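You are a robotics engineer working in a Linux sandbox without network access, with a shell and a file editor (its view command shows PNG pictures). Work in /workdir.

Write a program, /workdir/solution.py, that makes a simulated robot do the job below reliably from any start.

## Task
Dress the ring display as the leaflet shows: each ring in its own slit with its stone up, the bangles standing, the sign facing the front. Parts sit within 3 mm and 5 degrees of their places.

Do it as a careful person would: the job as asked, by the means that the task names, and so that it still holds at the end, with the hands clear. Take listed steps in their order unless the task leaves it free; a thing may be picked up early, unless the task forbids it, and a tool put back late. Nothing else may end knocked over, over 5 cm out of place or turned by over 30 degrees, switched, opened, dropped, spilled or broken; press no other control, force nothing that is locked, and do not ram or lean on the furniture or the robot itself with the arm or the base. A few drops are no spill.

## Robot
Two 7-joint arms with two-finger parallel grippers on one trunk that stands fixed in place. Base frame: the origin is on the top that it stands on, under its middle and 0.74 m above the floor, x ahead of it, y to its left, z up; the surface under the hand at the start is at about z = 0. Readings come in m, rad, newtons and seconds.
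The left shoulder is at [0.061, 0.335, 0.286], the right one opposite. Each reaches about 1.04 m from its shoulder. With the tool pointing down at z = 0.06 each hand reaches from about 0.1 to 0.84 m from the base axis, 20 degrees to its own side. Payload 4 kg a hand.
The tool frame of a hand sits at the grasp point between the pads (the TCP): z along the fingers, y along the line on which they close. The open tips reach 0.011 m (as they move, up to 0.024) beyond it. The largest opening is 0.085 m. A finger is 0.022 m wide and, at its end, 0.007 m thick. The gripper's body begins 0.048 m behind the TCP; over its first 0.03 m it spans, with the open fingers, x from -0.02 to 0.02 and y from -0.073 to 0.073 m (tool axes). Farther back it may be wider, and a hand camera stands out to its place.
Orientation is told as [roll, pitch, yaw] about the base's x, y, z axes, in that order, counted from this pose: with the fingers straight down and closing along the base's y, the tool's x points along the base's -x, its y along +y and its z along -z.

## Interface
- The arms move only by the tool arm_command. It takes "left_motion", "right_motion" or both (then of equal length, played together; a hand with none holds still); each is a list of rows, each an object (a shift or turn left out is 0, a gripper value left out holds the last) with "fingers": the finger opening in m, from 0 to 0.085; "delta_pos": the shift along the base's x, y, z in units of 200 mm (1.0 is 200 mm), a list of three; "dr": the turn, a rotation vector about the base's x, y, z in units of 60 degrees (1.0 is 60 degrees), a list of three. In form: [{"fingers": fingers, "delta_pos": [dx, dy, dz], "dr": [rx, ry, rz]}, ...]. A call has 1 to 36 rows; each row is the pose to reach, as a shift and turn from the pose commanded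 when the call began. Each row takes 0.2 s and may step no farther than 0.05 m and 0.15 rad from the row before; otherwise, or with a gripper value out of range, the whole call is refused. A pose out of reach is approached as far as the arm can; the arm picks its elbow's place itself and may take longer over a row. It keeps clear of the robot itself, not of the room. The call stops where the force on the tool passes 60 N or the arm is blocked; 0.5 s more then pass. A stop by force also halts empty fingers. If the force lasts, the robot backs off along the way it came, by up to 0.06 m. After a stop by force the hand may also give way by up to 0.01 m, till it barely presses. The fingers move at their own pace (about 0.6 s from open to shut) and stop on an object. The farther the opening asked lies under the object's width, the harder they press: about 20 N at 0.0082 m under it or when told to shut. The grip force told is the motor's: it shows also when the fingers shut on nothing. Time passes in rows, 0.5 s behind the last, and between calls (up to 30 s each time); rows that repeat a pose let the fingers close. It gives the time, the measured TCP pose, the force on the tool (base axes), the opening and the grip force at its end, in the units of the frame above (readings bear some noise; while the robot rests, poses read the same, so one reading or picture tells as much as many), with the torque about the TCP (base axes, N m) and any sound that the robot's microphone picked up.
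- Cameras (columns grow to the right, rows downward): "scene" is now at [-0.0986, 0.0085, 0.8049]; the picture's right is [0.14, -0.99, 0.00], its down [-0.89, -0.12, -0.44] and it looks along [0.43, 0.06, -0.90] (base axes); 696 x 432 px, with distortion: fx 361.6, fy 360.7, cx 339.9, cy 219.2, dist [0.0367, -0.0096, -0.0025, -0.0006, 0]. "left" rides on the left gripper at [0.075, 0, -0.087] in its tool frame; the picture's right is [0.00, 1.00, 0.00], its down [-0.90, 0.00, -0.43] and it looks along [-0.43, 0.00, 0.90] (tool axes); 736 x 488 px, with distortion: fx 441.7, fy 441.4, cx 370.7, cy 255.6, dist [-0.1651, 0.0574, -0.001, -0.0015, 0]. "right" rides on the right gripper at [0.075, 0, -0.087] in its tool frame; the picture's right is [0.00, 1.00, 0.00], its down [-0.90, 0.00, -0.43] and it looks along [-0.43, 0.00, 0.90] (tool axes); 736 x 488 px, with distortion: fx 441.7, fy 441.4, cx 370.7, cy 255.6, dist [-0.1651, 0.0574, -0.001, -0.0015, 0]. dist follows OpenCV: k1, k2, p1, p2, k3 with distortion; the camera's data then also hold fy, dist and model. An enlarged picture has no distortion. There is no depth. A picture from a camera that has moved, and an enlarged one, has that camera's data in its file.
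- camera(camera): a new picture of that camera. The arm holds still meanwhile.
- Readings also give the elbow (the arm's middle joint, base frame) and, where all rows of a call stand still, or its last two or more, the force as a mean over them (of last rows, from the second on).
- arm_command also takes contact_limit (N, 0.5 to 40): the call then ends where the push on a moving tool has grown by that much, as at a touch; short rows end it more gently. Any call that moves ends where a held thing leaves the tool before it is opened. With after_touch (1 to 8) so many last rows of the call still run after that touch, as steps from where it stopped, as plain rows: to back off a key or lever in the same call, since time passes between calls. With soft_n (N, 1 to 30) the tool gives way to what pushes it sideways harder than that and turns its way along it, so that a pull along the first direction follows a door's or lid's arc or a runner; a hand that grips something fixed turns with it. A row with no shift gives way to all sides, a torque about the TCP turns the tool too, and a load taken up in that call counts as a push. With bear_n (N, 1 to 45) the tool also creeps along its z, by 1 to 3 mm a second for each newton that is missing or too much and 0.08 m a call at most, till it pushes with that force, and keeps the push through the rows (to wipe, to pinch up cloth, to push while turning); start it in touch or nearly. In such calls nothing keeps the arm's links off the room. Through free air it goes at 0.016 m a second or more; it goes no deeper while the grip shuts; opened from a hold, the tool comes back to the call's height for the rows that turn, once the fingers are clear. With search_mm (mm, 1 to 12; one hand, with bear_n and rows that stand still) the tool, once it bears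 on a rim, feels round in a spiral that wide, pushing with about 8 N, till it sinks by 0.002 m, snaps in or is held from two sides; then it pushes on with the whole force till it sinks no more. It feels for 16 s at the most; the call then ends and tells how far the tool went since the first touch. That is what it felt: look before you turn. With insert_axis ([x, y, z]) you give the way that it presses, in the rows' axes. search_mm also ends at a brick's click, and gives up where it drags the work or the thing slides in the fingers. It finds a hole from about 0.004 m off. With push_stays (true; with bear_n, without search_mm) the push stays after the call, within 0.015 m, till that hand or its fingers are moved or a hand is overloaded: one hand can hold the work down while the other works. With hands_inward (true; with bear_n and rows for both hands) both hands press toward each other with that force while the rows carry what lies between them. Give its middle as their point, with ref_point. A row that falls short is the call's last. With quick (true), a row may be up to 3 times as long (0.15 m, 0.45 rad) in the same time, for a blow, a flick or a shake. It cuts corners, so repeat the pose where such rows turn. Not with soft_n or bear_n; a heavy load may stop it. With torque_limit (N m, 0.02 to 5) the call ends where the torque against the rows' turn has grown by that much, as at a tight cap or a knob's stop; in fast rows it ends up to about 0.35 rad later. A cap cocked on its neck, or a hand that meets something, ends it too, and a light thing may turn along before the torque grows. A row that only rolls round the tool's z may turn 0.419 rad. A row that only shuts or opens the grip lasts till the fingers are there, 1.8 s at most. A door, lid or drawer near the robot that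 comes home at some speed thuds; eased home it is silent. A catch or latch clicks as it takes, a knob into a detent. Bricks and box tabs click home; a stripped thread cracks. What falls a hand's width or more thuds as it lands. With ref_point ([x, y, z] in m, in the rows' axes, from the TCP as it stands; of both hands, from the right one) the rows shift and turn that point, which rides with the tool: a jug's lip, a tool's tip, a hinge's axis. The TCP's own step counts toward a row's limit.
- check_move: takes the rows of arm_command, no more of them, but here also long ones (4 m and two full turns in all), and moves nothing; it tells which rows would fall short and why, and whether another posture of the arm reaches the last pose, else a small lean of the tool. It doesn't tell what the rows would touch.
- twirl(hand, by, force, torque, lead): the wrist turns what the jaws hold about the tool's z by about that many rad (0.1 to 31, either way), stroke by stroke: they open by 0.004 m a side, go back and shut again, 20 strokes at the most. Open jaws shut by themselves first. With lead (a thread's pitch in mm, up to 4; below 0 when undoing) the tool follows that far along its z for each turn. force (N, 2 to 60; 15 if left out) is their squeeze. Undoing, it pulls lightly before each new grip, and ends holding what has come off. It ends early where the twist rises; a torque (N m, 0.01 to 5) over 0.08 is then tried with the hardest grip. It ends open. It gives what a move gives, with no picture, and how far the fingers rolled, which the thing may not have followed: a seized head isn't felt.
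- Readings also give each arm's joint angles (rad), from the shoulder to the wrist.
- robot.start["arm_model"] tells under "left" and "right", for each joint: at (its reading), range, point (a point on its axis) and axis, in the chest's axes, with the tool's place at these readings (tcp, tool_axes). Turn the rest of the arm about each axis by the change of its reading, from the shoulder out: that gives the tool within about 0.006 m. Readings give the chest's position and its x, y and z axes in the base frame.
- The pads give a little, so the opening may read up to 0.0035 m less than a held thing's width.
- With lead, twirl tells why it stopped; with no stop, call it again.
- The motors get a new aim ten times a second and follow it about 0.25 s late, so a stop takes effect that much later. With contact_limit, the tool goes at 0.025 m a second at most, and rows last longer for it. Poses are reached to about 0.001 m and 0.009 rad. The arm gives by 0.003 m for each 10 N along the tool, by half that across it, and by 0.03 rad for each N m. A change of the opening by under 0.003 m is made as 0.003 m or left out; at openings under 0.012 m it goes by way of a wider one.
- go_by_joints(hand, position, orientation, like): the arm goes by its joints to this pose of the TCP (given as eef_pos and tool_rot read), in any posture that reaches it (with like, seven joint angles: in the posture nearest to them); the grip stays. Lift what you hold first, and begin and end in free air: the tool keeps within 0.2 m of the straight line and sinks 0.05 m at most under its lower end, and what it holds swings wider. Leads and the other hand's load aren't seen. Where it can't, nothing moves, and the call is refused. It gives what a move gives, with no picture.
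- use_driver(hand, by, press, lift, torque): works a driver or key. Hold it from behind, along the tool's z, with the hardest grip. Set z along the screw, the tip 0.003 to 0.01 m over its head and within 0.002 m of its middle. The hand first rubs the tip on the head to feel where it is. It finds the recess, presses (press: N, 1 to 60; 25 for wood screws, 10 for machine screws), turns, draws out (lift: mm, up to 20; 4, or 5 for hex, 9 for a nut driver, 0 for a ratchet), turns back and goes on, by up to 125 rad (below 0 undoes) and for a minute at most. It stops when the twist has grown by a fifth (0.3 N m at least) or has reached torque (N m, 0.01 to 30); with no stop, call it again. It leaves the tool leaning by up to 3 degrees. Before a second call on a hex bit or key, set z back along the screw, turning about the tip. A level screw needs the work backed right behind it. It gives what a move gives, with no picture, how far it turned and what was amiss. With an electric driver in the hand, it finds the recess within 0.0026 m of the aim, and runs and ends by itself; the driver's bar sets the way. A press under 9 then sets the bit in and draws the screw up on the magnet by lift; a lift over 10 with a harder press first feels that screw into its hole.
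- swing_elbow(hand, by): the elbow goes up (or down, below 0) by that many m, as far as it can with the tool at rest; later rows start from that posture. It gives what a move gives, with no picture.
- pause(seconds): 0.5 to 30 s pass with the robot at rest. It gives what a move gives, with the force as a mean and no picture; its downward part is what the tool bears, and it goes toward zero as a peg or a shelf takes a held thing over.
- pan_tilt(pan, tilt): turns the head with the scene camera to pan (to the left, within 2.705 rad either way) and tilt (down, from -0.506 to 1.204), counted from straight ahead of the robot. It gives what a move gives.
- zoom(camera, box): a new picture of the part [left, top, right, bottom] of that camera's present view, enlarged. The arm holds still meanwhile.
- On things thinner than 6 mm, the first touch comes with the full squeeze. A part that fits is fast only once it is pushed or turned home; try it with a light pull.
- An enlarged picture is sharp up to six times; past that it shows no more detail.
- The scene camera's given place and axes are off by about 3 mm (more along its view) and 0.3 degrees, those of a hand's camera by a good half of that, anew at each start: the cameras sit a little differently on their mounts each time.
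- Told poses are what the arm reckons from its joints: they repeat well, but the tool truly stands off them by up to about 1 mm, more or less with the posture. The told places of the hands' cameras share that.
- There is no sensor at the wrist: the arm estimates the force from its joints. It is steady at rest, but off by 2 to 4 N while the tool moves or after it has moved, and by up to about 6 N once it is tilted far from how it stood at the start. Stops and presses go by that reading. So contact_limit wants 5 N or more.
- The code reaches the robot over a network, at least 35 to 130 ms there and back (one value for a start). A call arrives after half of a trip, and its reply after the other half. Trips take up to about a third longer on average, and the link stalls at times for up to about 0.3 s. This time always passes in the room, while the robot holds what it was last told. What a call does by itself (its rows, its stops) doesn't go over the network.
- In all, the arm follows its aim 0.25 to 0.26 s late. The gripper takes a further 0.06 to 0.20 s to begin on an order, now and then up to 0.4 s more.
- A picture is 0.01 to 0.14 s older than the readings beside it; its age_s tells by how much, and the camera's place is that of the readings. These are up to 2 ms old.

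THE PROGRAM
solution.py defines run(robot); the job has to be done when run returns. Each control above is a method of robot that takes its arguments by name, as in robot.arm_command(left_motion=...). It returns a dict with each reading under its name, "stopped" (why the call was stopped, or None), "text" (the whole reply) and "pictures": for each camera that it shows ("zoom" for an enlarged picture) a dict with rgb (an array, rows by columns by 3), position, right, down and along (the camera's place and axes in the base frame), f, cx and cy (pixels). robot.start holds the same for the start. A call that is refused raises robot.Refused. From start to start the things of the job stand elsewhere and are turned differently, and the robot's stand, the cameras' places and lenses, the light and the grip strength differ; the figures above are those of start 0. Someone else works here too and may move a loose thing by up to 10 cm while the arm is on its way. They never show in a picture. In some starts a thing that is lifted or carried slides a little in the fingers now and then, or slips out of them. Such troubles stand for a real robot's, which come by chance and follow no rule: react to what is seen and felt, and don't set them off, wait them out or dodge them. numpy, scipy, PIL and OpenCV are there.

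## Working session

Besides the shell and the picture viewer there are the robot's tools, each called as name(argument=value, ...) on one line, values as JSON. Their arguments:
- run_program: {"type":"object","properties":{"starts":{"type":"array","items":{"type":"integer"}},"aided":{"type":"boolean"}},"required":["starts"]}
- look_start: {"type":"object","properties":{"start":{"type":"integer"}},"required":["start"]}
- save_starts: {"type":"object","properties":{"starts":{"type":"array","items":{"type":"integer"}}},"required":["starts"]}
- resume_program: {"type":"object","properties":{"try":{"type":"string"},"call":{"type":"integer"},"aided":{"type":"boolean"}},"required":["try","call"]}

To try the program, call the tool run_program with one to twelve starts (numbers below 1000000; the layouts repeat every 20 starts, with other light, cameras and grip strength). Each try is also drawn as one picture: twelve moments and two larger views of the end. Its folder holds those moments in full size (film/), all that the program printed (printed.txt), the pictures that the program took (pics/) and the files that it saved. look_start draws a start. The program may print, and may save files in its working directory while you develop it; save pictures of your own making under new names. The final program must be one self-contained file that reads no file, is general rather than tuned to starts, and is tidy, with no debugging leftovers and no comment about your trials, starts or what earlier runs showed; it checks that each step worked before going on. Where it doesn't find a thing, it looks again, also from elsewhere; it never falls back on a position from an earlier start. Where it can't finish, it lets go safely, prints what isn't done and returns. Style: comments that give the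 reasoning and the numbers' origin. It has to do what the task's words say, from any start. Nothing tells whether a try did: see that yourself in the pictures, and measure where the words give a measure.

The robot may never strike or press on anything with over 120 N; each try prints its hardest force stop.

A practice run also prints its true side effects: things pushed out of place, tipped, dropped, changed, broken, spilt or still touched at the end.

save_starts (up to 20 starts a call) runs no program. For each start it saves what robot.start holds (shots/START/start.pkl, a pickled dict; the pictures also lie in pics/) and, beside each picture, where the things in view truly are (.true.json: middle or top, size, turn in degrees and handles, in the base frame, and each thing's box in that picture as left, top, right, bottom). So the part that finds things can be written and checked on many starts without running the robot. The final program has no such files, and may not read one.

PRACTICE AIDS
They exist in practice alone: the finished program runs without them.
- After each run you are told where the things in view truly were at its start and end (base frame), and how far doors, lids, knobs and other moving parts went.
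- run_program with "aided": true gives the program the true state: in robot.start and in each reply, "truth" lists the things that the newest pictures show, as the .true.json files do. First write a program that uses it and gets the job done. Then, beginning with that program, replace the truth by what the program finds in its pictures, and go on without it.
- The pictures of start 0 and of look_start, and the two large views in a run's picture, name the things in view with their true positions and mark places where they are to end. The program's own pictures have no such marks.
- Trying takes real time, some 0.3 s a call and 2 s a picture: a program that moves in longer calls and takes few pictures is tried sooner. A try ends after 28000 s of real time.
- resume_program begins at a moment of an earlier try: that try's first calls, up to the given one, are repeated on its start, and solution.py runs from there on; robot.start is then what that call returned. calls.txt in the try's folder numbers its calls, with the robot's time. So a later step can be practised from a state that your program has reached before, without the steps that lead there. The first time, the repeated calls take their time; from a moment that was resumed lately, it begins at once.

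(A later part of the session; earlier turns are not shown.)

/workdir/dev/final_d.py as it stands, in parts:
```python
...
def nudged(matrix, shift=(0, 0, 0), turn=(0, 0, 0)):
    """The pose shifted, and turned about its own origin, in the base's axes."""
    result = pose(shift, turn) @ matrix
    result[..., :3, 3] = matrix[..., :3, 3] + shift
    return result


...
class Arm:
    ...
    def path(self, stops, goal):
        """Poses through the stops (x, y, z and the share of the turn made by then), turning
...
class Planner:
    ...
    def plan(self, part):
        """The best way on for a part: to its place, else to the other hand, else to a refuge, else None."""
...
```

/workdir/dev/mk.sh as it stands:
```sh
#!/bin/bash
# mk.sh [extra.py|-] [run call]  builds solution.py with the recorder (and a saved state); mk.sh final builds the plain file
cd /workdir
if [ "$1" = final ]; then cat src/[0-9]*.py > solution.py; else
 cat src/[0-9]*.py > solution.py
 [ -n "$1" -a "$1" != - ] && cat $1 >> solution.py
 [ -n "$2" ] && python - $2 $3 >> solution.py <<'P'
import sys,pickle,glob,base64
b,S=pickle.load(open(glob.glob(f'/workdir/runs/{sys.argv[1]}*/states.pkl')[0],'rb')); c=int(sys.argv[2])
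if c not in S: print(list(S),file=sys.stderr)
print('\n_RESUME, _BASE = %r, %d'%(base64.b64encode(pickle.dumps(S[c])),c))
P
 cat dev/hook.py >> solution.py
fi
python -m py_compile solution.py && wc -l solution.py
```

```bash
cd /workdir; cat src/90_job.py
```

```text
# ---------------------------------------------------------------- the job

TALLEST = 85    # the top of the sign
TOUCH = 6       # N; the force reading wanders by up to 4 while the tool moves
PATIENCE = 12   # tries at one part before the others get their turn
ROUNDS = 2      # of such tries, before it is given up
# The slots leave about 0.6 mm a side, so a part that misses is tried again that much aside.
ASIDE = ((0, 0), (0, 0), (0.6, 0), (-0.6, 0), (0, 0.7), (0, -0.7))


def worked(action, *arguments):
    """Try an action. A picture with nothing to make out in it may end in a ValueError."""
    try:
        action(*arguments)
    except (Trouble, ValueError) as trouble:
        print(f"Setback: {trouble}.")
        return False
    return True


class Job:
    def __init__(self, robot):
        self.table = Table(robot)
        self.arms = [Arm(robot, side) for side in ("left", "right")]
        self.planner = Planner(self.table, self.arms)
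        self.fumbles = 0    # steps that have not rid the fingers of what they hold

    # ---- getting about

    def other(self, arm):
        return self.arms[arm is self.arms[0]]

    def obstacles(self, arm, without=None):
        other = self.other(arm)
        return np.vstack([self.table.obstacles(without or arm.load), placed_boxes(other.pose, hand_boxes(other.gap))])

    def travel(self, arm, *goals):
        """Go to the first of the goals to which there is a way."""
        if arm.parked:
            arm.go_by_joints(READY)
        for goal in goals:
            poses = arm.route(goal, self.obstacles(arm))
            if poses is not None:
                return arm.journey(poses)
            arm.failed.append(goal)
        if arm.aim[2, 3] < 200:
            # Backing out gives the next try more room to start from.
            arm.go(arm.aim @ pose(-25 * Z), 10, 2 * TOUCH)
        raise Trouble(f"no way for the {arm.side} arm")

    def park(self, arm):
        if not arm.parked:
            ready = arm.station(READY)
            self.travel(arm, ready, nudged(ready, (-40, 0, 20)), nudged(ready, (0, ready[1, 3], 20)))
            arm.go_by_joints(PARKED)

    def calibrate(self, arm):
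        """Before an arm's first work its camera is checked against its fingers and the deck."""
        self.park(self.other(arm))
        arm.fingers(OPEN)
        self.travel(arm, *[self.table.stand.pose @ pose((x, 0, z), turn * Z) @ DOWN
                           for turn in (np.pi, 0) for x, z in ((-10, 75), (30, 110))])
        for gap in (OPEN, 60, 40):
            arm.fingers(gap)
            picture = arm.picture()
            if arm.calibrate(picture):
                break
        view = arm.view(picture)
        if not self.anchor(arm, view, 5):
            arm.go(nudged(arm.aim, (10, 10, 10)))
            raise Trouble(f"the {arm.side} camera does not make out the deck")
        arm.white = self.table.deck_colour(view)

    # ---- seeing

    def hiding(self, arm, part):
        """What may hide some of a part from an arm's camera."""
        other = self.other(arm)
        hand = [] if other.parked else [Thing("hand", Shape([BAND], finger_boxes(other.gap)), other.pose)]
        return self.table.near(part.pose[:3, 3], part) + hand

    def anchor(self, arm, view, slack=1.2):
        """Bring the view and the arm's readings into agreement with the stand, if enough of it shows."""
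        stand = self.table.stand
        others = [part for part in self.table.parts if part.pose is not None and apart(part.pose, arm.pose)[0] < 250]
        found = fit(STAND, [view], stand.pose, slack, 0.25 * DEG, others, tries=int(10 * slack))
        if found.quality < 0.45 or found.coverage < 0.08:
            return False
        correction = stand.pose @ inv(found.pose)
        view.camera = correction @ view.camera
        arm.shift((correction @ arm.pose - arm.pose)[:3, 3])
        return True

    def look(self, arm):
        view = arm.look()
        self.anchor(arm, view)
        return view

    def see(self, arm, part, views, shift, turn, final=True):
        """Measure a part in an arm's views. If it is not there and the look is final, it is lost."""
        def merit(found):
            return found.score + sum(TINT / 3 * part.match(view, found.pose) for view in views)

        others, kind = self.hiding(arm, part), part.kind
        fits = [part.fitted(views, part.pose, shift, turn, others, 60)]
        # A seat or the ground fixes a part better than a picture can, unless the picture speaks against that.
        seats = [seat.pose for seat in self.table.seats(part) if apart(seat.pose, part.pose)[0] < 7]
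        if seats:
            rolled = [fit(part.shape, views, guess, kind.play[:3], np.array(kind.play[3:]) * DEG,
                          others, 12, seats[0][:3, :3]) for guess in part.seated(seats[0])]
            fits.append(max(rolled, key=merit))
        elif part not in self.held():
            lying = self.table.lying(part, fits[0].pose)
            distance, angle = apart(lying, fits[0].pose)
            if distance < 4 and angle < 15 * DEG:
                fits.append(fit(part.shape, views, lying, (2, 2, 0.4), np.array([0.7, 0.7, 4]) * DEG, others))
        found = fits[-1] if merit(fits[-1]) > merit(fits[0]) - 0.03 * len(views) else fits[0]
        # A flat part in the other hand is seen edge on, and half hidden.
        edge_on = kind in (SIGNS, BANGLES) and part in self.held()
        if seats:
            # The hand's shadow shifts all colours, so the part need only look more like itself than like its fellows.
            likes = {other: max(other.match(view, found.pose) for view in views)
                     for other in self.table.parts if other.shape is part.shape}
            mistaken = likes[part] < 0.5 * max(likes.values())
        else:
            mistaken = found.evenness < 0.3 and not edge_on
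        # In its seat a part shows fewer clear edges. A ring's limit is near that of chance already.
        least = kind.least * (0.8 if edge_on or seats and part.sort != "ring" else 1)
        if mistaken or part.bare(views[0], found.pose) or found.quality < least or found.coverage < 0.15:
            if final and part not in self.held():
                part.miss()
            raise Trouble(f"the {part.name} is not where it was")
        part.settle(found.pose)

    def see_host(self, arm, host, view):
        """A host has some play in its own place, and is pushed about by what goes into it."""
        if host is not self.table.stand:
            found = fit(host.shape, [view], host.pose, (0.6, 0.6, 0.02), np.array([0.02, 0.02, 0.7]) * DEG,
                        self.hiding(arm, host))
            # An empty place fits a pad or the block by 0.2 at most; a frame's is told by its colour.
            gone = found.coverage > 0.3 and (found.quality < 0.25 or host.bare(view, found.pose))
            if gone and not self.table.guests(host, host.pose):
                host.lose()
                raise Trouble(f"the {host.name} is not where it was")
            if found.coverage > 0.1 and found.quality > 0.7 * host.kind.least:
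                host.pose = found.pose

    def see_load(self, arm, view):
        """Measure how the part lies in the fingers. They fix it sideways, but it can slide and swing."""
        part, axes = arm.load, arm.pose[:3, :3]
        if part.kind is BANGLES and arm.gap < 10:
            return  # Edge on it shows too little; and being round, it finds its own way into the slot.
        pivot = apply(inv(arm.hold), (tip(arm.gap) - 3) * Z[None])[0]

        def near(guesses, slide, tilt, tries):
            return fit(part.shape, [view], guesses, (slide, 0.3, slide), np.array([part.kind.askew, tilt, 2]) * DEG,
                       (), tries, axes, pivot)

        close, wide = near(part.pose, 1, 2, 24), near(part.pose @ part.kind.twists, 5, 10, 120)
        # The grip is trusted unless the picture clearly speaks against it, and less with every fumble.
        found = wide if wide.score > close.score + 0.04 - 0.015 * self.fumbles else close
        if found.quality < part.kind.least:
            slid = [nudged(part.pose @ pose(pivot), axes @ (x, 0, 3), axes @ Y * tilt * DEG) @ pose(-pivot)
                    for x in np.array([-0.4, 0, 0.4]) * part.shape.radius for tilt in range(-60, 61, 20)]
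            found = max(found, near(slid, 5, 10, 126), key=lambda one: one.score)
        if found.quality < 0.8 * part.kind.least:
            raise Trouble(f"the {part.name} is not to be seen between the fingers")
        arm.hold, part.pose = inv(arm.pose) @ found.pose, found.pose

    def bring(self, arm, at):
        """Carry the load to a pose and measure it there. Returns the view."""
        tool = at @ inv(arm.hold)
        self.travel(arm, tool @ pose((0, 5, -10)))
        earlier = arm.look()
        arm.go(tool, 5, TOUCH)
        view = self.look(arm)
        # What has kept its place in the picture moves with the hand.
        self.see_load(arm, view.keeping(steady(view, earlier)))
        return view

    def survey(self):
        for arm in self.arms:
            self.park(arm)
        self.table.survey()

    def find(self, part):
        """Survey the table; if the part does not show, go over the table with a hand's camera."""
        self.survey()
        last = HUB if part.last is None else part.last[:2, 3]
        spots = sorted(grid((220, 400), range(-450, 451, 180), [0])[:, :2], key=lambda spot: norm(spot - last))
        for spot in [last] + spots:
            if part.pose is None:
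                self.search_from(*spot)
        if part.pose is None:
            part.tries += PATIENCE - 2
            raise Trouble(f"the {part.name} is not to be found")

    def hover(self, x, y, z):
        """Bring the hand that gets there best to a point, or near it, for a look. Returns its arm, or None."""
        shifts, yaws, _ = grid((0, 30, 60), np.arange(8) * np.pi / 4, [0]).T
        inward = unit(np.array([HUB[0] - x, HUB[1] - y, 0]))
        tools = pose((x, y, z) + np.outer(shifts, inward), np.outer(yaws, Z)) @ DOWN
        costs = np.array([arm.effort(tools) + 2 * arm.parked + shifts / 8 for arm in self.arms])
        costs[:, hand_room(tools, OPEN, self.table.obstacles()) < 5] = np.inf
        if np.isinf(costs).all():
            return None
        which, tool = np.unravel_index(costs.argmin(), costs.shape)
        arm = self.arms[which]
        self.park(self.other(arm))
        arm.fingers(OPEN)
        self.travel(arm, tools[tool])
        return arm

    def search_from(self, x, y):
        with suppress(Trouble):
            if arm := self.hover(x, y, 170):
                self.table.search(overhead([self.look(arm)], (x - 220, y - 220, x + 220, y + 220), 20, 0.7))

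    def inspect(self, part):
        """Measure a part from two sides, without taking it."""
        if arm := self.hover(*part.pose[:2, 3], TALLEST + 35):
            views = [self.look(arm)]
            self.travel(arm, *nudged(arm.aim, np.outer((35, -35), Y)))
            self.see(arm, part, views + [self.look(arm)], 3, 12 * DEG)

    # ---- handling

    def check_room(self, arm, part, tool, gap):
        room, reach = hand_room(tool[None], gap, self.obstacles(arm, part))[0], arm.posture(tool[None])[0]
        if room < 0.3 - part.daring or reach < -8:
            arm.failed.append(tool)
            raise Trouble(f"no room or no reach for the hand at the {part.name}")

    def approach(self, arm, part, grip):
        """Come up to the part in two steps, measuring it at each. Returns the tool's pose
        for the grip, or None if the part turns out to sit in its place."""
        gap = opening(part.pose @ grip.tool, grip.width, self.obstacles(arm, part))
        # How far the tool has to stand back for the fingertips to be clear of the part.
        outline = np.vstack([corners(solid) for solid in part.shape.solids])
        clear = min(tip(gap) - apply(inv(grip.tool), outline)[:, 2].min(), 25) + 5
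        # The first look is from above all that stands on the table, in case the part is not as
        # it seemed, and from one side, since a bangle or the sign shows only its edge from the grip.
        tool = part.pose @ grip.tool @ pose(-(clear + 20) * Z)
        tool = nudged(tool, max(TALLEST + tip(gap) + 15 - tool[2, 3], 0) * Z)
        looks = tool @ pose(np.outer((30, -30, 0), Y))
        looks = looks[np.argsort(arm.effort(looks) + (0, 0, 3))]
        self.travel(arm, *looks)
        arm.fingers(gap)
        views = [self.look(arm)]
        try:
            self.see(arm, part, views, 3, 7 * DEG, final=False)
        except Trouble:
            # Against some backgrounds a part hardly shows, so it gets a look from elsewhere.
            self.travel(arm, *looks[apart(looks, arm.aim)[0] > 10])
            views = [self.look(arm)]
            self.see(arm, part, views, 3, 7 * DEG)
        if not part.done:
            self.travel(arm, self.reach_for(arm, part, grip, gap) @ pose(-clear * Z))
            self.see(arm, part, views + [arm.look()], 1, 3 * DEG)
        return None if part.done else self.reach_for(arm, part, grip, gap)

    def reach_for(self, arm, part, grip, gap):
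        """The tool's pose for a grip on the part as it was seen last, if that grip still suits."""
        grip = self.table.suited(part, grip)
        tool = part.pose @ grip.tool
        if apart(tool, arm.aim)[1] > 20 * DEG or np.isinf(grip.cost):
            raise Trouble(f"the {part.name} lies otherwise than it seemed to")
        self.check_room(arm, part, tool, gap)
        return tool

    def give_up_grip(self, arm, tool, why):
        arm.failed.append(tool)
        arm.go(arm.aim @ pose(-25 * Z), 10)
        raise Trouble(why)

    def grasp(self, arm, part, grip, tool):
        gap = arm.gap
        # The fingertips swing forward as they shut.
        swing_out = tip(grip.width) - tip(gap)
        touched = arm.go(tool @ pose((swing_out + 2.5) * grip.flat * Z), 2, TOUCH)
        if touched and (inv(arm.pose) @ tool)[2, 3] > 1.5:
            self.give_up_grip(arm, tool, f"the fingers met something on their way to the {part.name}")
        if touched or grip.flat:
            arm.go(arm.aim @ pose(((inv(arm.aim) @ arm.pose)[2, 3] - swing_out - 0.2) * Z))
        else:
            arm.trim(tool, TOUCH)
            if apart(tool, arm.pose)[0] > 1.8 + 0.3 * part.tries:
                self.give_up_grip(arm, tool, f"the hand does not get to the {part.name}")
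        # Fingers that miss a wide part must not sweep on into its neighbours. They press in full from 8.2 under.
        arm.fingers(grip.width - 12 if grip.width > 25 else 0)
        if not max(grip.width - 3.5, 0.8) < arm.gap < grip.width + 2:
            arm.fingers(gap)
            self.give_up_grip(arm, tool, f"the fingers did not shut on the {part.name} as they should")
        # The fingers centre the part and square it to themselves.
        hold, meant = inv(arm.pose) @ part.pose, inv(tool) @ part.pose
        arm.hold = nudged(hold, (meant - hold)[1, 3] * Y, swing(hold[:3, :3] @ meant[1, :3], Y))
        arm.load, arm.shut_at, part.daring = part, arm.gap, 0

    def take(self, part, plan):
        """Take the part and lift it: slowly out of its slot, then above whatever may lie about."""
        arm = plan.arm
        self.park(self.other(arm))
        tool = self.approach(arm, part, plan.grip)
        if tool is not None:
            self.grasp(arm, part, plan.grip, tool)
            part.tries += 1
            lowest = apply(part.pose, corners(part.shape.bounds))[:, 2].min()
            arm.go(nudged(arm.aim, 14 * Z), 4)
            arm.go(nudged(arm.aim, max(30 - lowest, 8) * Z), 15)

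    def release(self, arm):
        """Open by the least step first: while the part settles, the fingers keep it from toppling."""
        gap = opening(arm.pose, arm.gap + 1, self.obstacles(arm))
        arm.load = None
        arm.fingers(*[arm.gap + 3.4] * 5, max(gap, 13))
        arm.go(arm.aim @ pose(-30 * Z), 10)

    def sound(self, arm, at_rim):
        """Edge on, the camera cannot tell how far a sign or a bangle has slid down in the
        fingers. A touch on the rim beside its slot can."""
        beside = at_rim @ pose((arm.gap + 2.5) * X)
        arm.go(nudged(beside, 18 * Z) @ inv(arm.hold), 4, TOUCH)
        if arm.go(nudged(beside, -4 * Z) @ inv(arm.hold), 1.5, TOUCH):
            arm.hold = inv(arm.pose) @ nudged(arm.load.pose, (beside - arm.load.pose)[2, 3] * Z)
        arm.go(nudged(beside, 18 * Z) @ inv(arm.hold), 5)

    def put(self, plan):
        """Bring the load into the place, let it go and see how it sits."""
        arm, part, place = plan.arm, plan.arm.load, plan.place
        turn = inv(nudged(place.pose, place.drop * Z)) @ plan.goal

        def above(height):
            return nudged(place.pose @ turn, (*ASIDE[self.fumbles], height))

        view = self.bring(arm, above(place.depth + 12))
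        self.see_host(arm, place.host, view)
        distance, angle = apart(above(place.depth + 12), part.pose)
        if distance > 5 or angle > 7 * DEG:
            raise Trouble(f"the {part.name} has slid in the fingers")
        gap = arm.gap
        self.check_room(arm, part, above(place.drop) @ inv(arm.hold), gap + 4)
        if not arm.go(above(place.depth + 4) @ inv(arm.hold), 4, TOUCH):
            arm.go(above(place.drop or -3) @ inv(arm.hold), 1.5, TOUCH)
        # Halfway in, a part is sure to be in its slot. A ring that slides changes the opening.
        slid = part.sort == "ring" and abs(arm.gap - gap) > 0.15
        if slid or part.pose[2, 3] > above(max(place.drop + place.depth, 5) / 2)[2, 3]:
            arm.go(above(place.depth + 12) @ inv(arm.hold), 5)
            if part.kind in (SIGNS, BANGLES):
                self.sound(arm, above(place.depth))
            raise Trouble(f"the {part.name} did not go in")
        self.release(arm)
        part.pose = nudged(part.pose, -place.drop * Z)
        view = self.look(arm)
        self.see_host(arm, place.host, view)
        self.see(arm, part, [view], 1.2, 3 * DEG, final=False)

    def hand_over(self, plan):
        giver, taker, part = plan.arm, self.other(plan.arm), plan.arm.load
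        self.bring(giver, plan.goal)
        # The meeting leaves both hands room only if the part is held as it was planned for.
        if apart(plan.goal, part.pose)[1] > 15 * DEG:
            raise Trouble(f"the {part.name} has slid in the fingers")
        self.grasp(taker, part, plan.next_grip, self.approach(taker, part, plan.next_grip))
        self.release(giver)
        self.park(giver)

    def set_down(self, arm):
        """Lower the load, however it hangs, onto open felt until it touches, and let it go."""
        part = arm.load
        with suppress(Trouble):
            self.park(self.other(arm))
            self.travel(arm, *[nudged(arm.aim, spot + (part.shape.radius + 15) * Z - part.pose[:3, 3], turn * DEG * Z)
                               for turn in (0, 40, -40) for spot in self.planner.open_spots(part)])
        with suppress(Trouble):
            arm.go(nudged(arm.aim, -part.pose[2, 3] * Z), 3, TOUCH)
        if arm.load:
            self.release(arm)
        part.lose()

    # ---- the whole

    def held(self):
        return [arm.load for arm in self.arms if arm.load]

    def next_part(self):
        """The part in hand, else the first of the leaflet's that can be got on with."""
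        waiting = [part for part in self.table.parts if not part.done and part.tries < ROUNDS * PATIENCE
                   and (part.pose is None or self.table.ready(part))]
        return min(self.held() or waiting, key=lambda part: part.tries // PATIENCE, default=None)

    def step(self, part):
        """Do the next thing for a part, from whatever state it is in."""
        holders = [arm for arm in self.arms if arm.load is part]
        plan = None if part.pose is None else self.planner.plan(part)
        if holders and (not plan or self.fumbles >= len(ASIDE)):
            self.set_down(holders[0])
        elif holders:
            self.park(self.other(plan.arm))
            (self.put if plan.place else self.hand_over)(plan)
        elif plan:
            self.take(part, plan)
        elif part.pose is None:
            self.find(part)
        else:
            self.inspect(part)
            if part.daring == 3 and not part.done:
                part.miss()     # What no grip can reach may be a trick of the pictures.
            part.daring = min(part.daring + 0.8, 3)
            raise Trouble(f"no room for the fingers at the {part.name}")

    def work(self):
        sign = latest = self.table.parts[-1]
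        while part := self.next_part():
            was_held, latest = bool(self.held()), part
            if not worked(self.step, part):
                part.tries += 1
            self.fumbles = self.fumbles + 1 if was_held and self.held() else 0
        if latest is not sign:
            sign.done = False   # It may have crept meanwhile, so it gets another look.

    def insist(self, action, *arguments):
        """Try an action a few times over. Returns whether it worked."""
        return any(worked(action, *arguments) for _ in range(4))

    def run(self):
        if self.insist(self.survey) and all(self.insist(self.calibrate, arm) for arm in self.arms):
            # A survey with the hands clear tells whether everything has stayed where it was put.
            for _ in range(8):
                self.work()
                if self.insist(self.survey) and not self.next_part():
                    break
        undone = [part.name for part in self.table.parts if not part.done]
        print(f"Not done: {', '.join(undone)}." if undone else "The display is dressed.")


def run(robot):
    Job(Controls(robot)).run()
```

```bash
cd /workdir; python - <<'E'
import sys
sys.path.insert(0,'dev'); from ed import sub
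sub('90','ROUNDS = 2      #','ROUNDS = 4      #')
sub('90','''# The slots leave about 0.6 mm a side, so a part that misses is tried again that much aside.
ASIDE = ((0, 0), (0, 0), (0.6, 0), (-0.6, 0), (0, 0.7), (0, -0.7))
''','''# The slots leave about 0.6 mm a side, so a part that misses is tried again that much aside.
ASIDE = np.array([(0, 0), (0, 0), (0.6, 0), (-0.6, 0), (0, 0.7), (0, -0.7)])
''')
sub('90','''        turn = inv(nudged(place.pose, place.drop * Z)) @ plan.goal

        def above(height):
            return nudged(place.pose @ turn, (*ASIDE[self.fumbles], height))
''','''        turn = inv(nudged(place.pose, place.drop * Z)) @ plan.goal
        # A slit's lips lead a ring in from about 1 mm off, so a ring that misses is farther out than that.
        aside = ASIDE[self.fumbles] * (2.5 if part.sort == "ring" else 1)

        def above(height):
            return nudged(place.pose @ turn, (*aside, height))
''')
E
dev/mk.sh final; cp solution.py dev/final_e.py; diff dev/final_d.py solution.py; awk 'length>120' solution.py | wc -l; python -m pyflakes solution.py 2>&1 | head
```

```text
2085 solution.py
1652c1652
< ROUNDS = 2      # of such tries, before it is given up
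---
> ROUNDS = 4      # of such tries, before it is given up
1654c1654
< ASIDE = ((0, 0), (0, 0), (0.6, 0), (-0.6, 0), (0, 0.7), (0, -0.7))
---
> ASIDE = np.array([(0, 0), (0, 0), (0.6, 0), (-0.6, 0), (0, 0.7), (0, -0.7)])
1976a1977,1978
>         # A slit's lips lead a ring in from about 1 mm off, so a ring that misses is farther out than that.
>         aside = ASIDE[self.fumbles] * (2.5 if part.sort == "ring" else 1)
1979c1981
<             return nudged(place.pose @ turn, (*ASIDE[self.fumbles], height))
---
>             return nudged(place.pose @ turn, (*aside, height))
0
python3.13: No module named pyflakes
```

```bash
cd /workdir; cat src/00_head.py src/60_parts.py
```

```text
"""Dress the ring display as its leaflet shows.

Lengths are in mm and angles in rad. A pose is a 4x4 matrix into the base frame.

Every thing is found by fitting a model of its edges to the pictures: first in the
scene camera's, then in those of the hand that takes it. A held part is measured
again, together with its place, just before it goes in, and checked afterwards.
"""
import itertools
from contextlib import suppress
from dataclasses import dataclass, field, replace
from functools import cached_property

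import cv2
import numpy as np
from numpy.lib.stride_tricks import sliding_window_view
from numpy.linalg import inv, norm
from scipy.spatial import KDTree
from scipy.spatial.transform import Rotation

DEG = np.pi / 180
X, Y, Z = np.eye(3)


class Trouble(Exception):
    """A step did not work out; the job decides whether to try again."""


class Controls:
    """The robot's controls, with a refusal raised as trouble like any other."""

    def __init__(self, robot):
        self.robot, self.start = robot, robot.start

    def __getattr__(self, name):
        def control(**arguments):
            try:
                return getattr(self.robot, name)(**arguments)
            except self.robot.Refused as refusal:
                raise Trouble(f"{name} was refused: {refusal}") from None

        return control


# ---------------------------------------------------------------- parts and their places

@dataclass(eq=False)
class Grip:
    tool: np.ndarray        # the tool's pose in the part's frame, with the fingers shut on it
    width: float
    cost: float = 0
    sole: np.ndarray = None     # for a part that lies flat: where the fingertips meet the ground, in the tool frame
    origin: "Grip" = None       # the grip as it was before it was suited to the ground

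    @property
    def flat(self):
        return self.sole is not None

    def turned(self, turn, about=np.zeros(3), cost=0):
        return replace(self, tool=pose(about, turn) @ pose(-about) @ self.tool, cost=self.cost + cost)


def pinches(point, closing, down, width, depth, cost=0, leans=(0,)):
    """Grips at a point, with the camera on either side. The fingers reach `depth` past the
    point; where they lean about the closing line, their leading corner does."""
    grips = []
    for lean, side in itertools.product(np.array(leans) * DEG, (1, -1)):
        tool = pose(point)
        tool[:3, :3] = np.column_stack([side * np.cross(closing, down), side * closing, down])
        inset = (depth - 11 * abs(np.sin(lean))) / np.cos(lean)
        grips.append(Grip(tool @ pose(turn=lean * Y) @ pose((inset - tip(width)) * Z), width, cost))
    return grips


def flat_pinches(point, closing, down, width, cost=0, aside=0):
    """Grips with the fingertips on the ground, their middles `aside` of the point. Where the hand
    leans, they stand on a rounded corner, and only that is low enough to take the part."""
    soles = {lean: pose((-7.5 * np.sign(lean), 0, tip(width) - 3.5), -lean * DEG * Y) @ pose(3.5 * Z)
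             for lean in (0, -15, 15, -30, 30)}
    return [Grip(grip.tool @ soles[0] @ inv(sole), width, cost + abs(lean) / 5, sole)
            for lean, sole in soles.items() for grip in pinches(point + aside * (not lean), closing, down, width, 0)]


def all_round(grips, count):
    """The grips repeated about the part's x."""
    return [grip.turned(angle * X) for angle in np.linspace(0, 2 * np.pi, count, endpoint=False) for grip in grips]


def stances(turns, count, height, span=2 * np.pi):
    """Each of the turns at `count` headings."""
    headings = pose(height * Z, np.linspace(0, span, count, endpoint=False)[:, None] * Z)
    return (headings[:, None] @ pose(turn=turns).reshape(-1, 4, 4)).reshape(-1, 4, 4)


@dataclass(eq=False)
class Kind:
    shape: Shape
    grips: list
    stances: np.ndarray     # how it may be found lying about
    rests: np.ndarray       # how it lies at rest, on ground at z = 0
    least: float            # the least quality of a true fit
    play: tuple = (0.8, 0.8, 0.15, 0.15, 0.15, 1)     # mm and degrees by which it varies in its seat
    sways: np.ndarray = field(default_factory=lambda: np.eye(4)[None])      # how it may have tipped in its seat
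    twists: np.ndarray = field(default_factory=lambda: np.eye(4)[None])     # how it may snap round in the fingers
    tilt: float = 3.6       # degrees of tilt that pass at the first try; a third more at the sixth
    askew: float = 0.7      # degrees by which it may lean against the faces of the fingers
    blur: float = 5         # px for the search: about a tenth of its size
    homes: list = field(default_factory=list)       # its slots in the holders, on the stand
    sunk: float = 0         # how deep it stands in these
    turns: np.ndarray = field(default_factory=lambda: pose(turn=[0 * Z, np.pi * Z]))    # that leave it alike


LEANS = (-36, -24, -12, 0, 12, 24, 36)


def box_kind(shape, least, grips):
    """Such parts lie level, or tilted across the board's edge."""
    half = -shape.bounds[0, 2]
    grips = grips + [grip.turned(np.pi * Z) for grip in grips if grip.cost]
    return Kind(shape, grips, stances(np.array([-13, 0, 13])[:, None] * DEG * X, 30, half + 7, np.pi),
                stances(0 * Z, 4, half, np.pi), least)


def ring_kind(shape, head, width, tips):
    """A ring goes into its slit held by the head; the fingertips must end above the band's
    shoulders. Held near the camera's side of the fingers, it shows most of its band."""
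    def on_head(closing, pivot, leans, cost):
        return [replace(grip, tool=grip.tool @ pose(aside * X)).turned(
                    lean * DEG * closing, pivot * Z, cost + abs(aside + 5) / 4 + abs(lean) / 12)
                for grip in pinches(tips * Z, closing, -Z, width, 0) for lean in leans for aside in (-5, 0, 7)]

    # Across the band's plane the fingers cannot meet the shoulders, however far they lean.
    heads = on_head(Y, tips, LEANS, 0) + on_head(X, head, range(-84, 85, 12), 5)
    # The head is round, so in a tight corner the fingers may also take it askew.
    grips = [grip.turned((roll * DEG, 0, yaw * DEG), head * Z, abs(roll) / 2 + abs(yaw) / 3)
             for grip in heads for roll in (0, -10, 10, -20, 20) for yaw in (0, -25, 25)]
    # A lying ring rests on its head and the far side of its band. It is taken across the band, which
    # leaves the head free for the other hand; else end to end or by the head, to lay it in the open.
    slope = (width / 2 - 1.8) / (head + 10.3)
    lying = pose((1.55 + 10.3 * slope) * Z, (np.pi / 2 - slope) * Y)
    ahead, _, up = lying[:3, :3]
    flats = [grip.turned(angle * DEG * up, middle, abs(angle) / 15)
             for middle, offset, closing, span, cost, angles in (
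                 (0 * Z, -5 * ahead, Y, 20.6, 0, (0, -20, 20, -40, 40)),
                 *[(3.2 * ahead, aside * Y, ahead, 27, 3 + abs(aside) / 4, (0, -15, 15)) for aside in (-6, 0, 6)],
                 (head * Z, 7 * ahead, Y, width, 4, (0, -25, 25)))
             for grip in flat_pinches(middle, closing, -up, span, cost, offset) for angle in angles]
    grips += flats + [grip.turned(np.pi * Z) for grip in flats]
    tilts = np.array([80, 55, 30])[:, None] * DEG * Y
    # The head has facets, and a grip on their corners may snap to the next pair of faces.
    twists = pose(head * Z, np.array([0 * Z, X, -X, Z, -Z]) * 21 * DEG) @ pose(-head * Z)
    return Kind(shape, grips, np.vstack([stances(tilts, 24, 13), stances(0 * Z, 8, 25, np.pi)]),
                stances(0 * Z, 8, 0) @ lying, 0.22, (0.3, 0.3, 0.25, 8, 2, 1.5),
                sways=pose(turn=np.outer((0, -22, 22, -46, 46, -70, 70), DEG * X)), twists=twists, askew=4, blur=1.8,
                homes=[holder + (x, 0, 1.5) for holder in RING_HOLDERS for x in HOLDER_SLITS], sunk=9)


FRAMES = box_kind(FRAME, 0.42,
                  [grip for x in (0, 15, 30) for grip in pinches((x, 0, 9.1), Y, -Z, 44.7, 10, x / 12, LEANS)]
                  + [grip for x in (0, 25) for grip in pinches((x, 21.3, 9.1), Y, -Z, 2.1, 10, 6 + x / 12, LEANS)]
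                  + pinches((47.85, 0, 9.1), X, -Z, 2.1, 10, 7, LEANS[1:-1]))
PADS = box_kind(PAD, 0.52, [grip for x in (0, 15, 30) for grip in pinches((x, 0, 9), Y, -Z, 39, 7, x / 10, LEANS)])
BLOCKS = box_kind(BLOCK, 0.5,
                  [grip for x in (0, 12, 22) for grip in pinches((x, 0, 13), Y, -Z, 58, 14, x / 8, LEANS)]
                  + [grip for y in (0, 15) for grip in pinches((0, y, 13), X, -Z, 70, 14, 1 + y / 8, LEANS)])
RINGS = ring_kind(RING, 13.3, 12.4, 10.1)
# A pearl is squeezed out unless the fingertips reach 3 past its middle; the shoulders are at 9.
PEARL_RINGS = ring_kind(PEARL_RING, 13.9, 10, 9.7)
BANGLES = Kind(BANGLE,
               all_round(pinches(30.7 * Z, X, -Z, 6, 14), 24)
               + all_round([grip for down in (X, -X) for grip in flat_pinches(-4 * Z, Y, down, 61.4)
                            + flat_pinches(-29.7 * Z, Z, down, 2, 3)], 12),
               np.vstack([stances(np.pi / 2 * Y, 1, 10), stances([72 * DEG * Y, 55 * DEG * Y, 0 * Y], 12, 22)]),
               stances(np.pi / 2 * Y, 1, 3), 0.35, (0.4, 0.4, 0.3, 1, 2, 1.5), blur=3,
               homes=[BANGLE_HOLDER + (x, 0, 20.3) for x in HOLDER_SLOTS], sunk=13,
               turns=(pose(turn=[0 * Z, np.pi * Z])[:, None]
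                      @ pose(turn=np.arange(0, 360, 12)[:, None] * DEG * X)).reshape(-1, 4, 4))
# A card's outline is nearly the same on each of its edges, and from either side.
CARD_TURNS = np.vstack([pose(turn=np.arange(4)[:, None] * np.pi / 2 * X) @ pose(turn=side * Z) for side in (0, np.pi)])
SIGNS = Kind(SIGN,
             all_round([grip for y in (-15, 0, 15)
                        for grip in pinches((0, y, 37.5), X, -Z, 3, 18, abs(y) / 8, LEANS)], 4)
             # Lying flat, it holds better by its top and foot than by its sides. Taken off its
             # middle, it leaves room for the other hand.
             + [grip for down in (X, -X) for off in (-21, 0, 21) for grip in
                flat_pinches(off * Y, Z, down, 75, 3 * (not off)) + flat_pinches(off * Z, Y, down, 70, 9)],
             np.vstack([stances(-lean * Y, 30, 18 + 37.5 * np.cos(lean)) @ turn
                        for lean in np.radians((88, 75, 61, 46, 30)) for turn in CARD_TURNS[2:]]),
             stances([np.pi / 2 * Y, -np.pi / 2 * Y], 8, 1.5),
             0.42, (0.8, 0.6, 0.2, 0.2, 1.5, 0.5),
             # It stands free up to 2.3 degrees. Once it leans on its slot, it creeps on to 6. Fallen
             # forward on the slot's rim, it rests on a bangle at 42.
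             sways=np.vstack([pose(-32 * Z, np.outer((0, -4.5, 4.5), DEG * Y)) @ pose(32 * Z),
                              pose(-28 * Z, [-42 * DEG * Y]) @ pose(37.5 * Z)]), tilt=2.2, askew=0.4,
             homes=[SIGN_HOLDER + (0, 0, 22.5)], sunk=10, turns=np.eye(4)[None])

# Red, green and blue of the stones and the other parts, as shares of those of the deck's top.
COLOURS = {"orange": (0.93, 0.59, 0.33), "red": (0.84, 0.35, 0.39), "pink": (0.91, 0.53, 0.78),
           "pearl": (1.11, 1.2, 1.44), "black": (0.38, 0.33, 0.36), "purple": (0.63, 0.4, 0.99),
           "green": (0.39, 0.72, 0.5), "blue": (0.38, 0.44, 0.96),
           "gold": (0.87, 0.79, 0.66), "silver": (0.83, 0.82, 0.86),
           "frame": (0.78, 0.82, 0.92), "pad": (0.79, 0.81, 0.89), "block": (0.97, 0.9, 1.01),
           "sign": ((0.9, 0.85, 0.96), (1.09, 1.17, 1.35))}     # standing, and lying in full light


@dataclass(eq=False)
class Thing:
    name: str
    shape: Shape
    pose: np.ndarray = None     # None while it is not known

    def solids(self):
        return placed_boxes(self.pose, self.shape.solids)

    def hides(self, points, eye):
        return self.shape.hides(apply(inv(self.pose), points), apply(inv(self.pose), eye[None]))


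@dataclass(eq=False)
class Place:
    host: Thing
    offset: np.ndarray          # the part's pose in the host's frame
    depth: float = 0            # how far it goes in below the rim
    drop: float = 0             # how far above its seat the fingers have to let it go
    cost: float = 0

    @property
    def pose(self):
        return self.host.pose @ self.offset


class Part(Thing):
    def __init__(self, name, kind, place):
        super().__init__(name, kind.shape)
        self.kind, self.place = kind, place
        self.colour, self.sort = COLOURS[name.split()[0]], name.split()[-1]
        self.done = False       # whether a hand's camera has seen it sit in its place
        self.tries = 0          # how often it has been taken up, or has given trouble
        self.daring = 0         # mm of the room round the hand that are given up, for want of any better grip
        self.last = None        # where it was before it was lost
        self.missed = []        # where a hand's camera has looked for it in vain

    def fitted(self, views, guess, shift, turn, others, tries):
        return fit(self.shape, views, guess, shift, turn, others, tries)

    def match(self, view, at):
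        return match(view, self.shape, at, self.colour)

    def bare(self, view, at):
        """Whether the deck's colour shows in place of a host's: an empty recess has much the same outline."""
        return not self.kind.homes and match(view, self.shape, at, np.ones(3)) > max(self.match(view, at) + 0.1, 0.7)

    def plausible(self, found, view):
        """Whether a fit is of this part rather than of clutter. Without its colour, it takes a clearer outline."""
        least = self.kind.least * (1 if self.match(view, found.pose) > 0.25 else 1.35)
        return (found.quality > least and found.coverage > 0.15 and found.evenness > 0.5
                and not self.bare(view, found.pose))

    def lose(self):
        if self.pose is not None:
            self.last, self.pose, self.done = self.pose, None, False

    def miss(self):
        self.missed.append(self.pose[:3, 3])
        self.lose()

    def alike(self, at):
        """That one of the poses which look the same as `at` that is nearest to its own."""
        poses = at @ self.kind.turns
        nearest = poses[apart(poses, self.pose)[1].argmin()]
        if self.kind is BANGLES:
            nearest = nearest @ pose(turn=rotvec(inv(nearest) @ self.pose) * X)
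        return nearest

    def seated(self, seat):
        """The poses in which it may stand in a seat."""
        return (seat if self.pose is None else self.alike(seat)) @ self.kind.sways

    def settle(self, at):
        """Take up a measured pose. The part is done if that is within the task's 3 mm and 5 degrees
        of its place, less the cameras' error. A ring rests rolled by up to 4.3 degrees, so tilt has
        little margin."""
        self.pose, self.done = at, False
        if self.place.host.pose is not None:
            seat = self.alike(self.place.pose)
            shift, turn = (at - seat)[:3, 3], rotvec(at @ inv(seat))
            self.done = (norm(shift) < 2.6 and abs(shift[2]) < 1.5 and abs(turn[2]) < 3 * DEG
                         and norm(turn[:2]) < self.kind.tilt * (1 + min(self.tries, 6) / 18) * DEG)
            if self.done and not self.kind.homes:
                # A host lies level in its place. Whichever way round it went in, its slots count from the front.
                self.pose = nudged(self.place.pose, shift * (1, 1, 0), turn * Z)


class Sign(Part):
    """Only its lettering tells which way round it is."""

    def nearest(self, ways):
        """The ways round in the order of how little it would have turned to get there."""
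        before = self.last if self.pose is None else self.pose
        return ways if before is None else ways[apart(ways, before)[1].argsort()]

    def read(self, view, at, others):
        """The ways round that the side in view allows; none if it shows too little."""
        ways = at @ CARD_TURNS
        facing = -unit(apply(inv(ways), view.eye[None]))[:, 0, 0]
        fronts, backs = ways[facing > 0], ways[facing < 0]
        points = apply(fronts, WORD)
        if (facing.max() < 0.35 or not view.shows(view.project(points)).all()
                or any(other.hides(points, view.eye).any() for other in others)):
            return []
        shades = np.log(lookup(view.rgb, view.project(points)).mean(-1) + 5).reshape(len(fronts), -1, 5)
        # From point to point the word changes the brightness by 10 % or more, the blank patch opposite by under 2 %.
        ink = abs(np.diff(shades, axis=1)).mean((1, 2))
        ink -= np.roll(ink, 2)
        # No word shows on its back, nor in a glare; then it is left to the edges.
        return [fronts[ink.argmax()]] if ink.max() > 0.04 else [at, *self.nearest(backs)[:2]]

    def fitted(self, views, guess, shift, turn, others, tries):
        found = super().fitted(views, guess, shift, turn, others, tries)
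        fits = [fit(SIGN, views, way, shift, turn, others, tries) for way in self.read(views[0], found.pose, others)]
        return max(fits, key=lambda one: one.score, default=found)

    def seated(self, seat):
        return seat @ self.kind.sways @ inv(seat) @ self.nearest(seat @ CARD_TURNS[::2])[0]


def leaflet_steps(stand):
    """The parts with their places, in the leaflet's order. Its rows run from front to back."""
    frames = [Part("frame", FRAMES, Place(stand, pose((*recess.mean(0)[:2], 4.5)), 5)) for recess in FRAME_RECESSES]
    pads = [Part("pad", PADS, Place(frame, pose(3.5 * Z), 14.6, 4.5)) for frame in frames]
    rows = ("orange", "red", "pink", "pearl"), ("black", "purple", "green", "blue")
    rings = [Part(stone + " ring", PEARL_RINGS if stone == "pearl" else RINGS, Place(pad, pose((x, 0, 10)), 9.3, 0.8))
             for pad, row in zip(pads, rows) for stone, x in zip(row, SLITS)]
    block = Part("block", BLOCKS, Place(stand, pose((*BLOCK_RECESS.mean(0)[:2], 8)), 5))
    bangles = [Part(metal + " bangle", BANGLES, Place(block, pose((x, 0, 31.3)), 12.4))
               for metal, x in zip(("gold", "silver"), BANGLE_SLOTS)]
    sign = Sign("sign", SIGNS, Place(stand, pose(SOCKET + 38.5 * Z), 10))
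    return frames + pads + rings + [block] + bangles + [sign]
```

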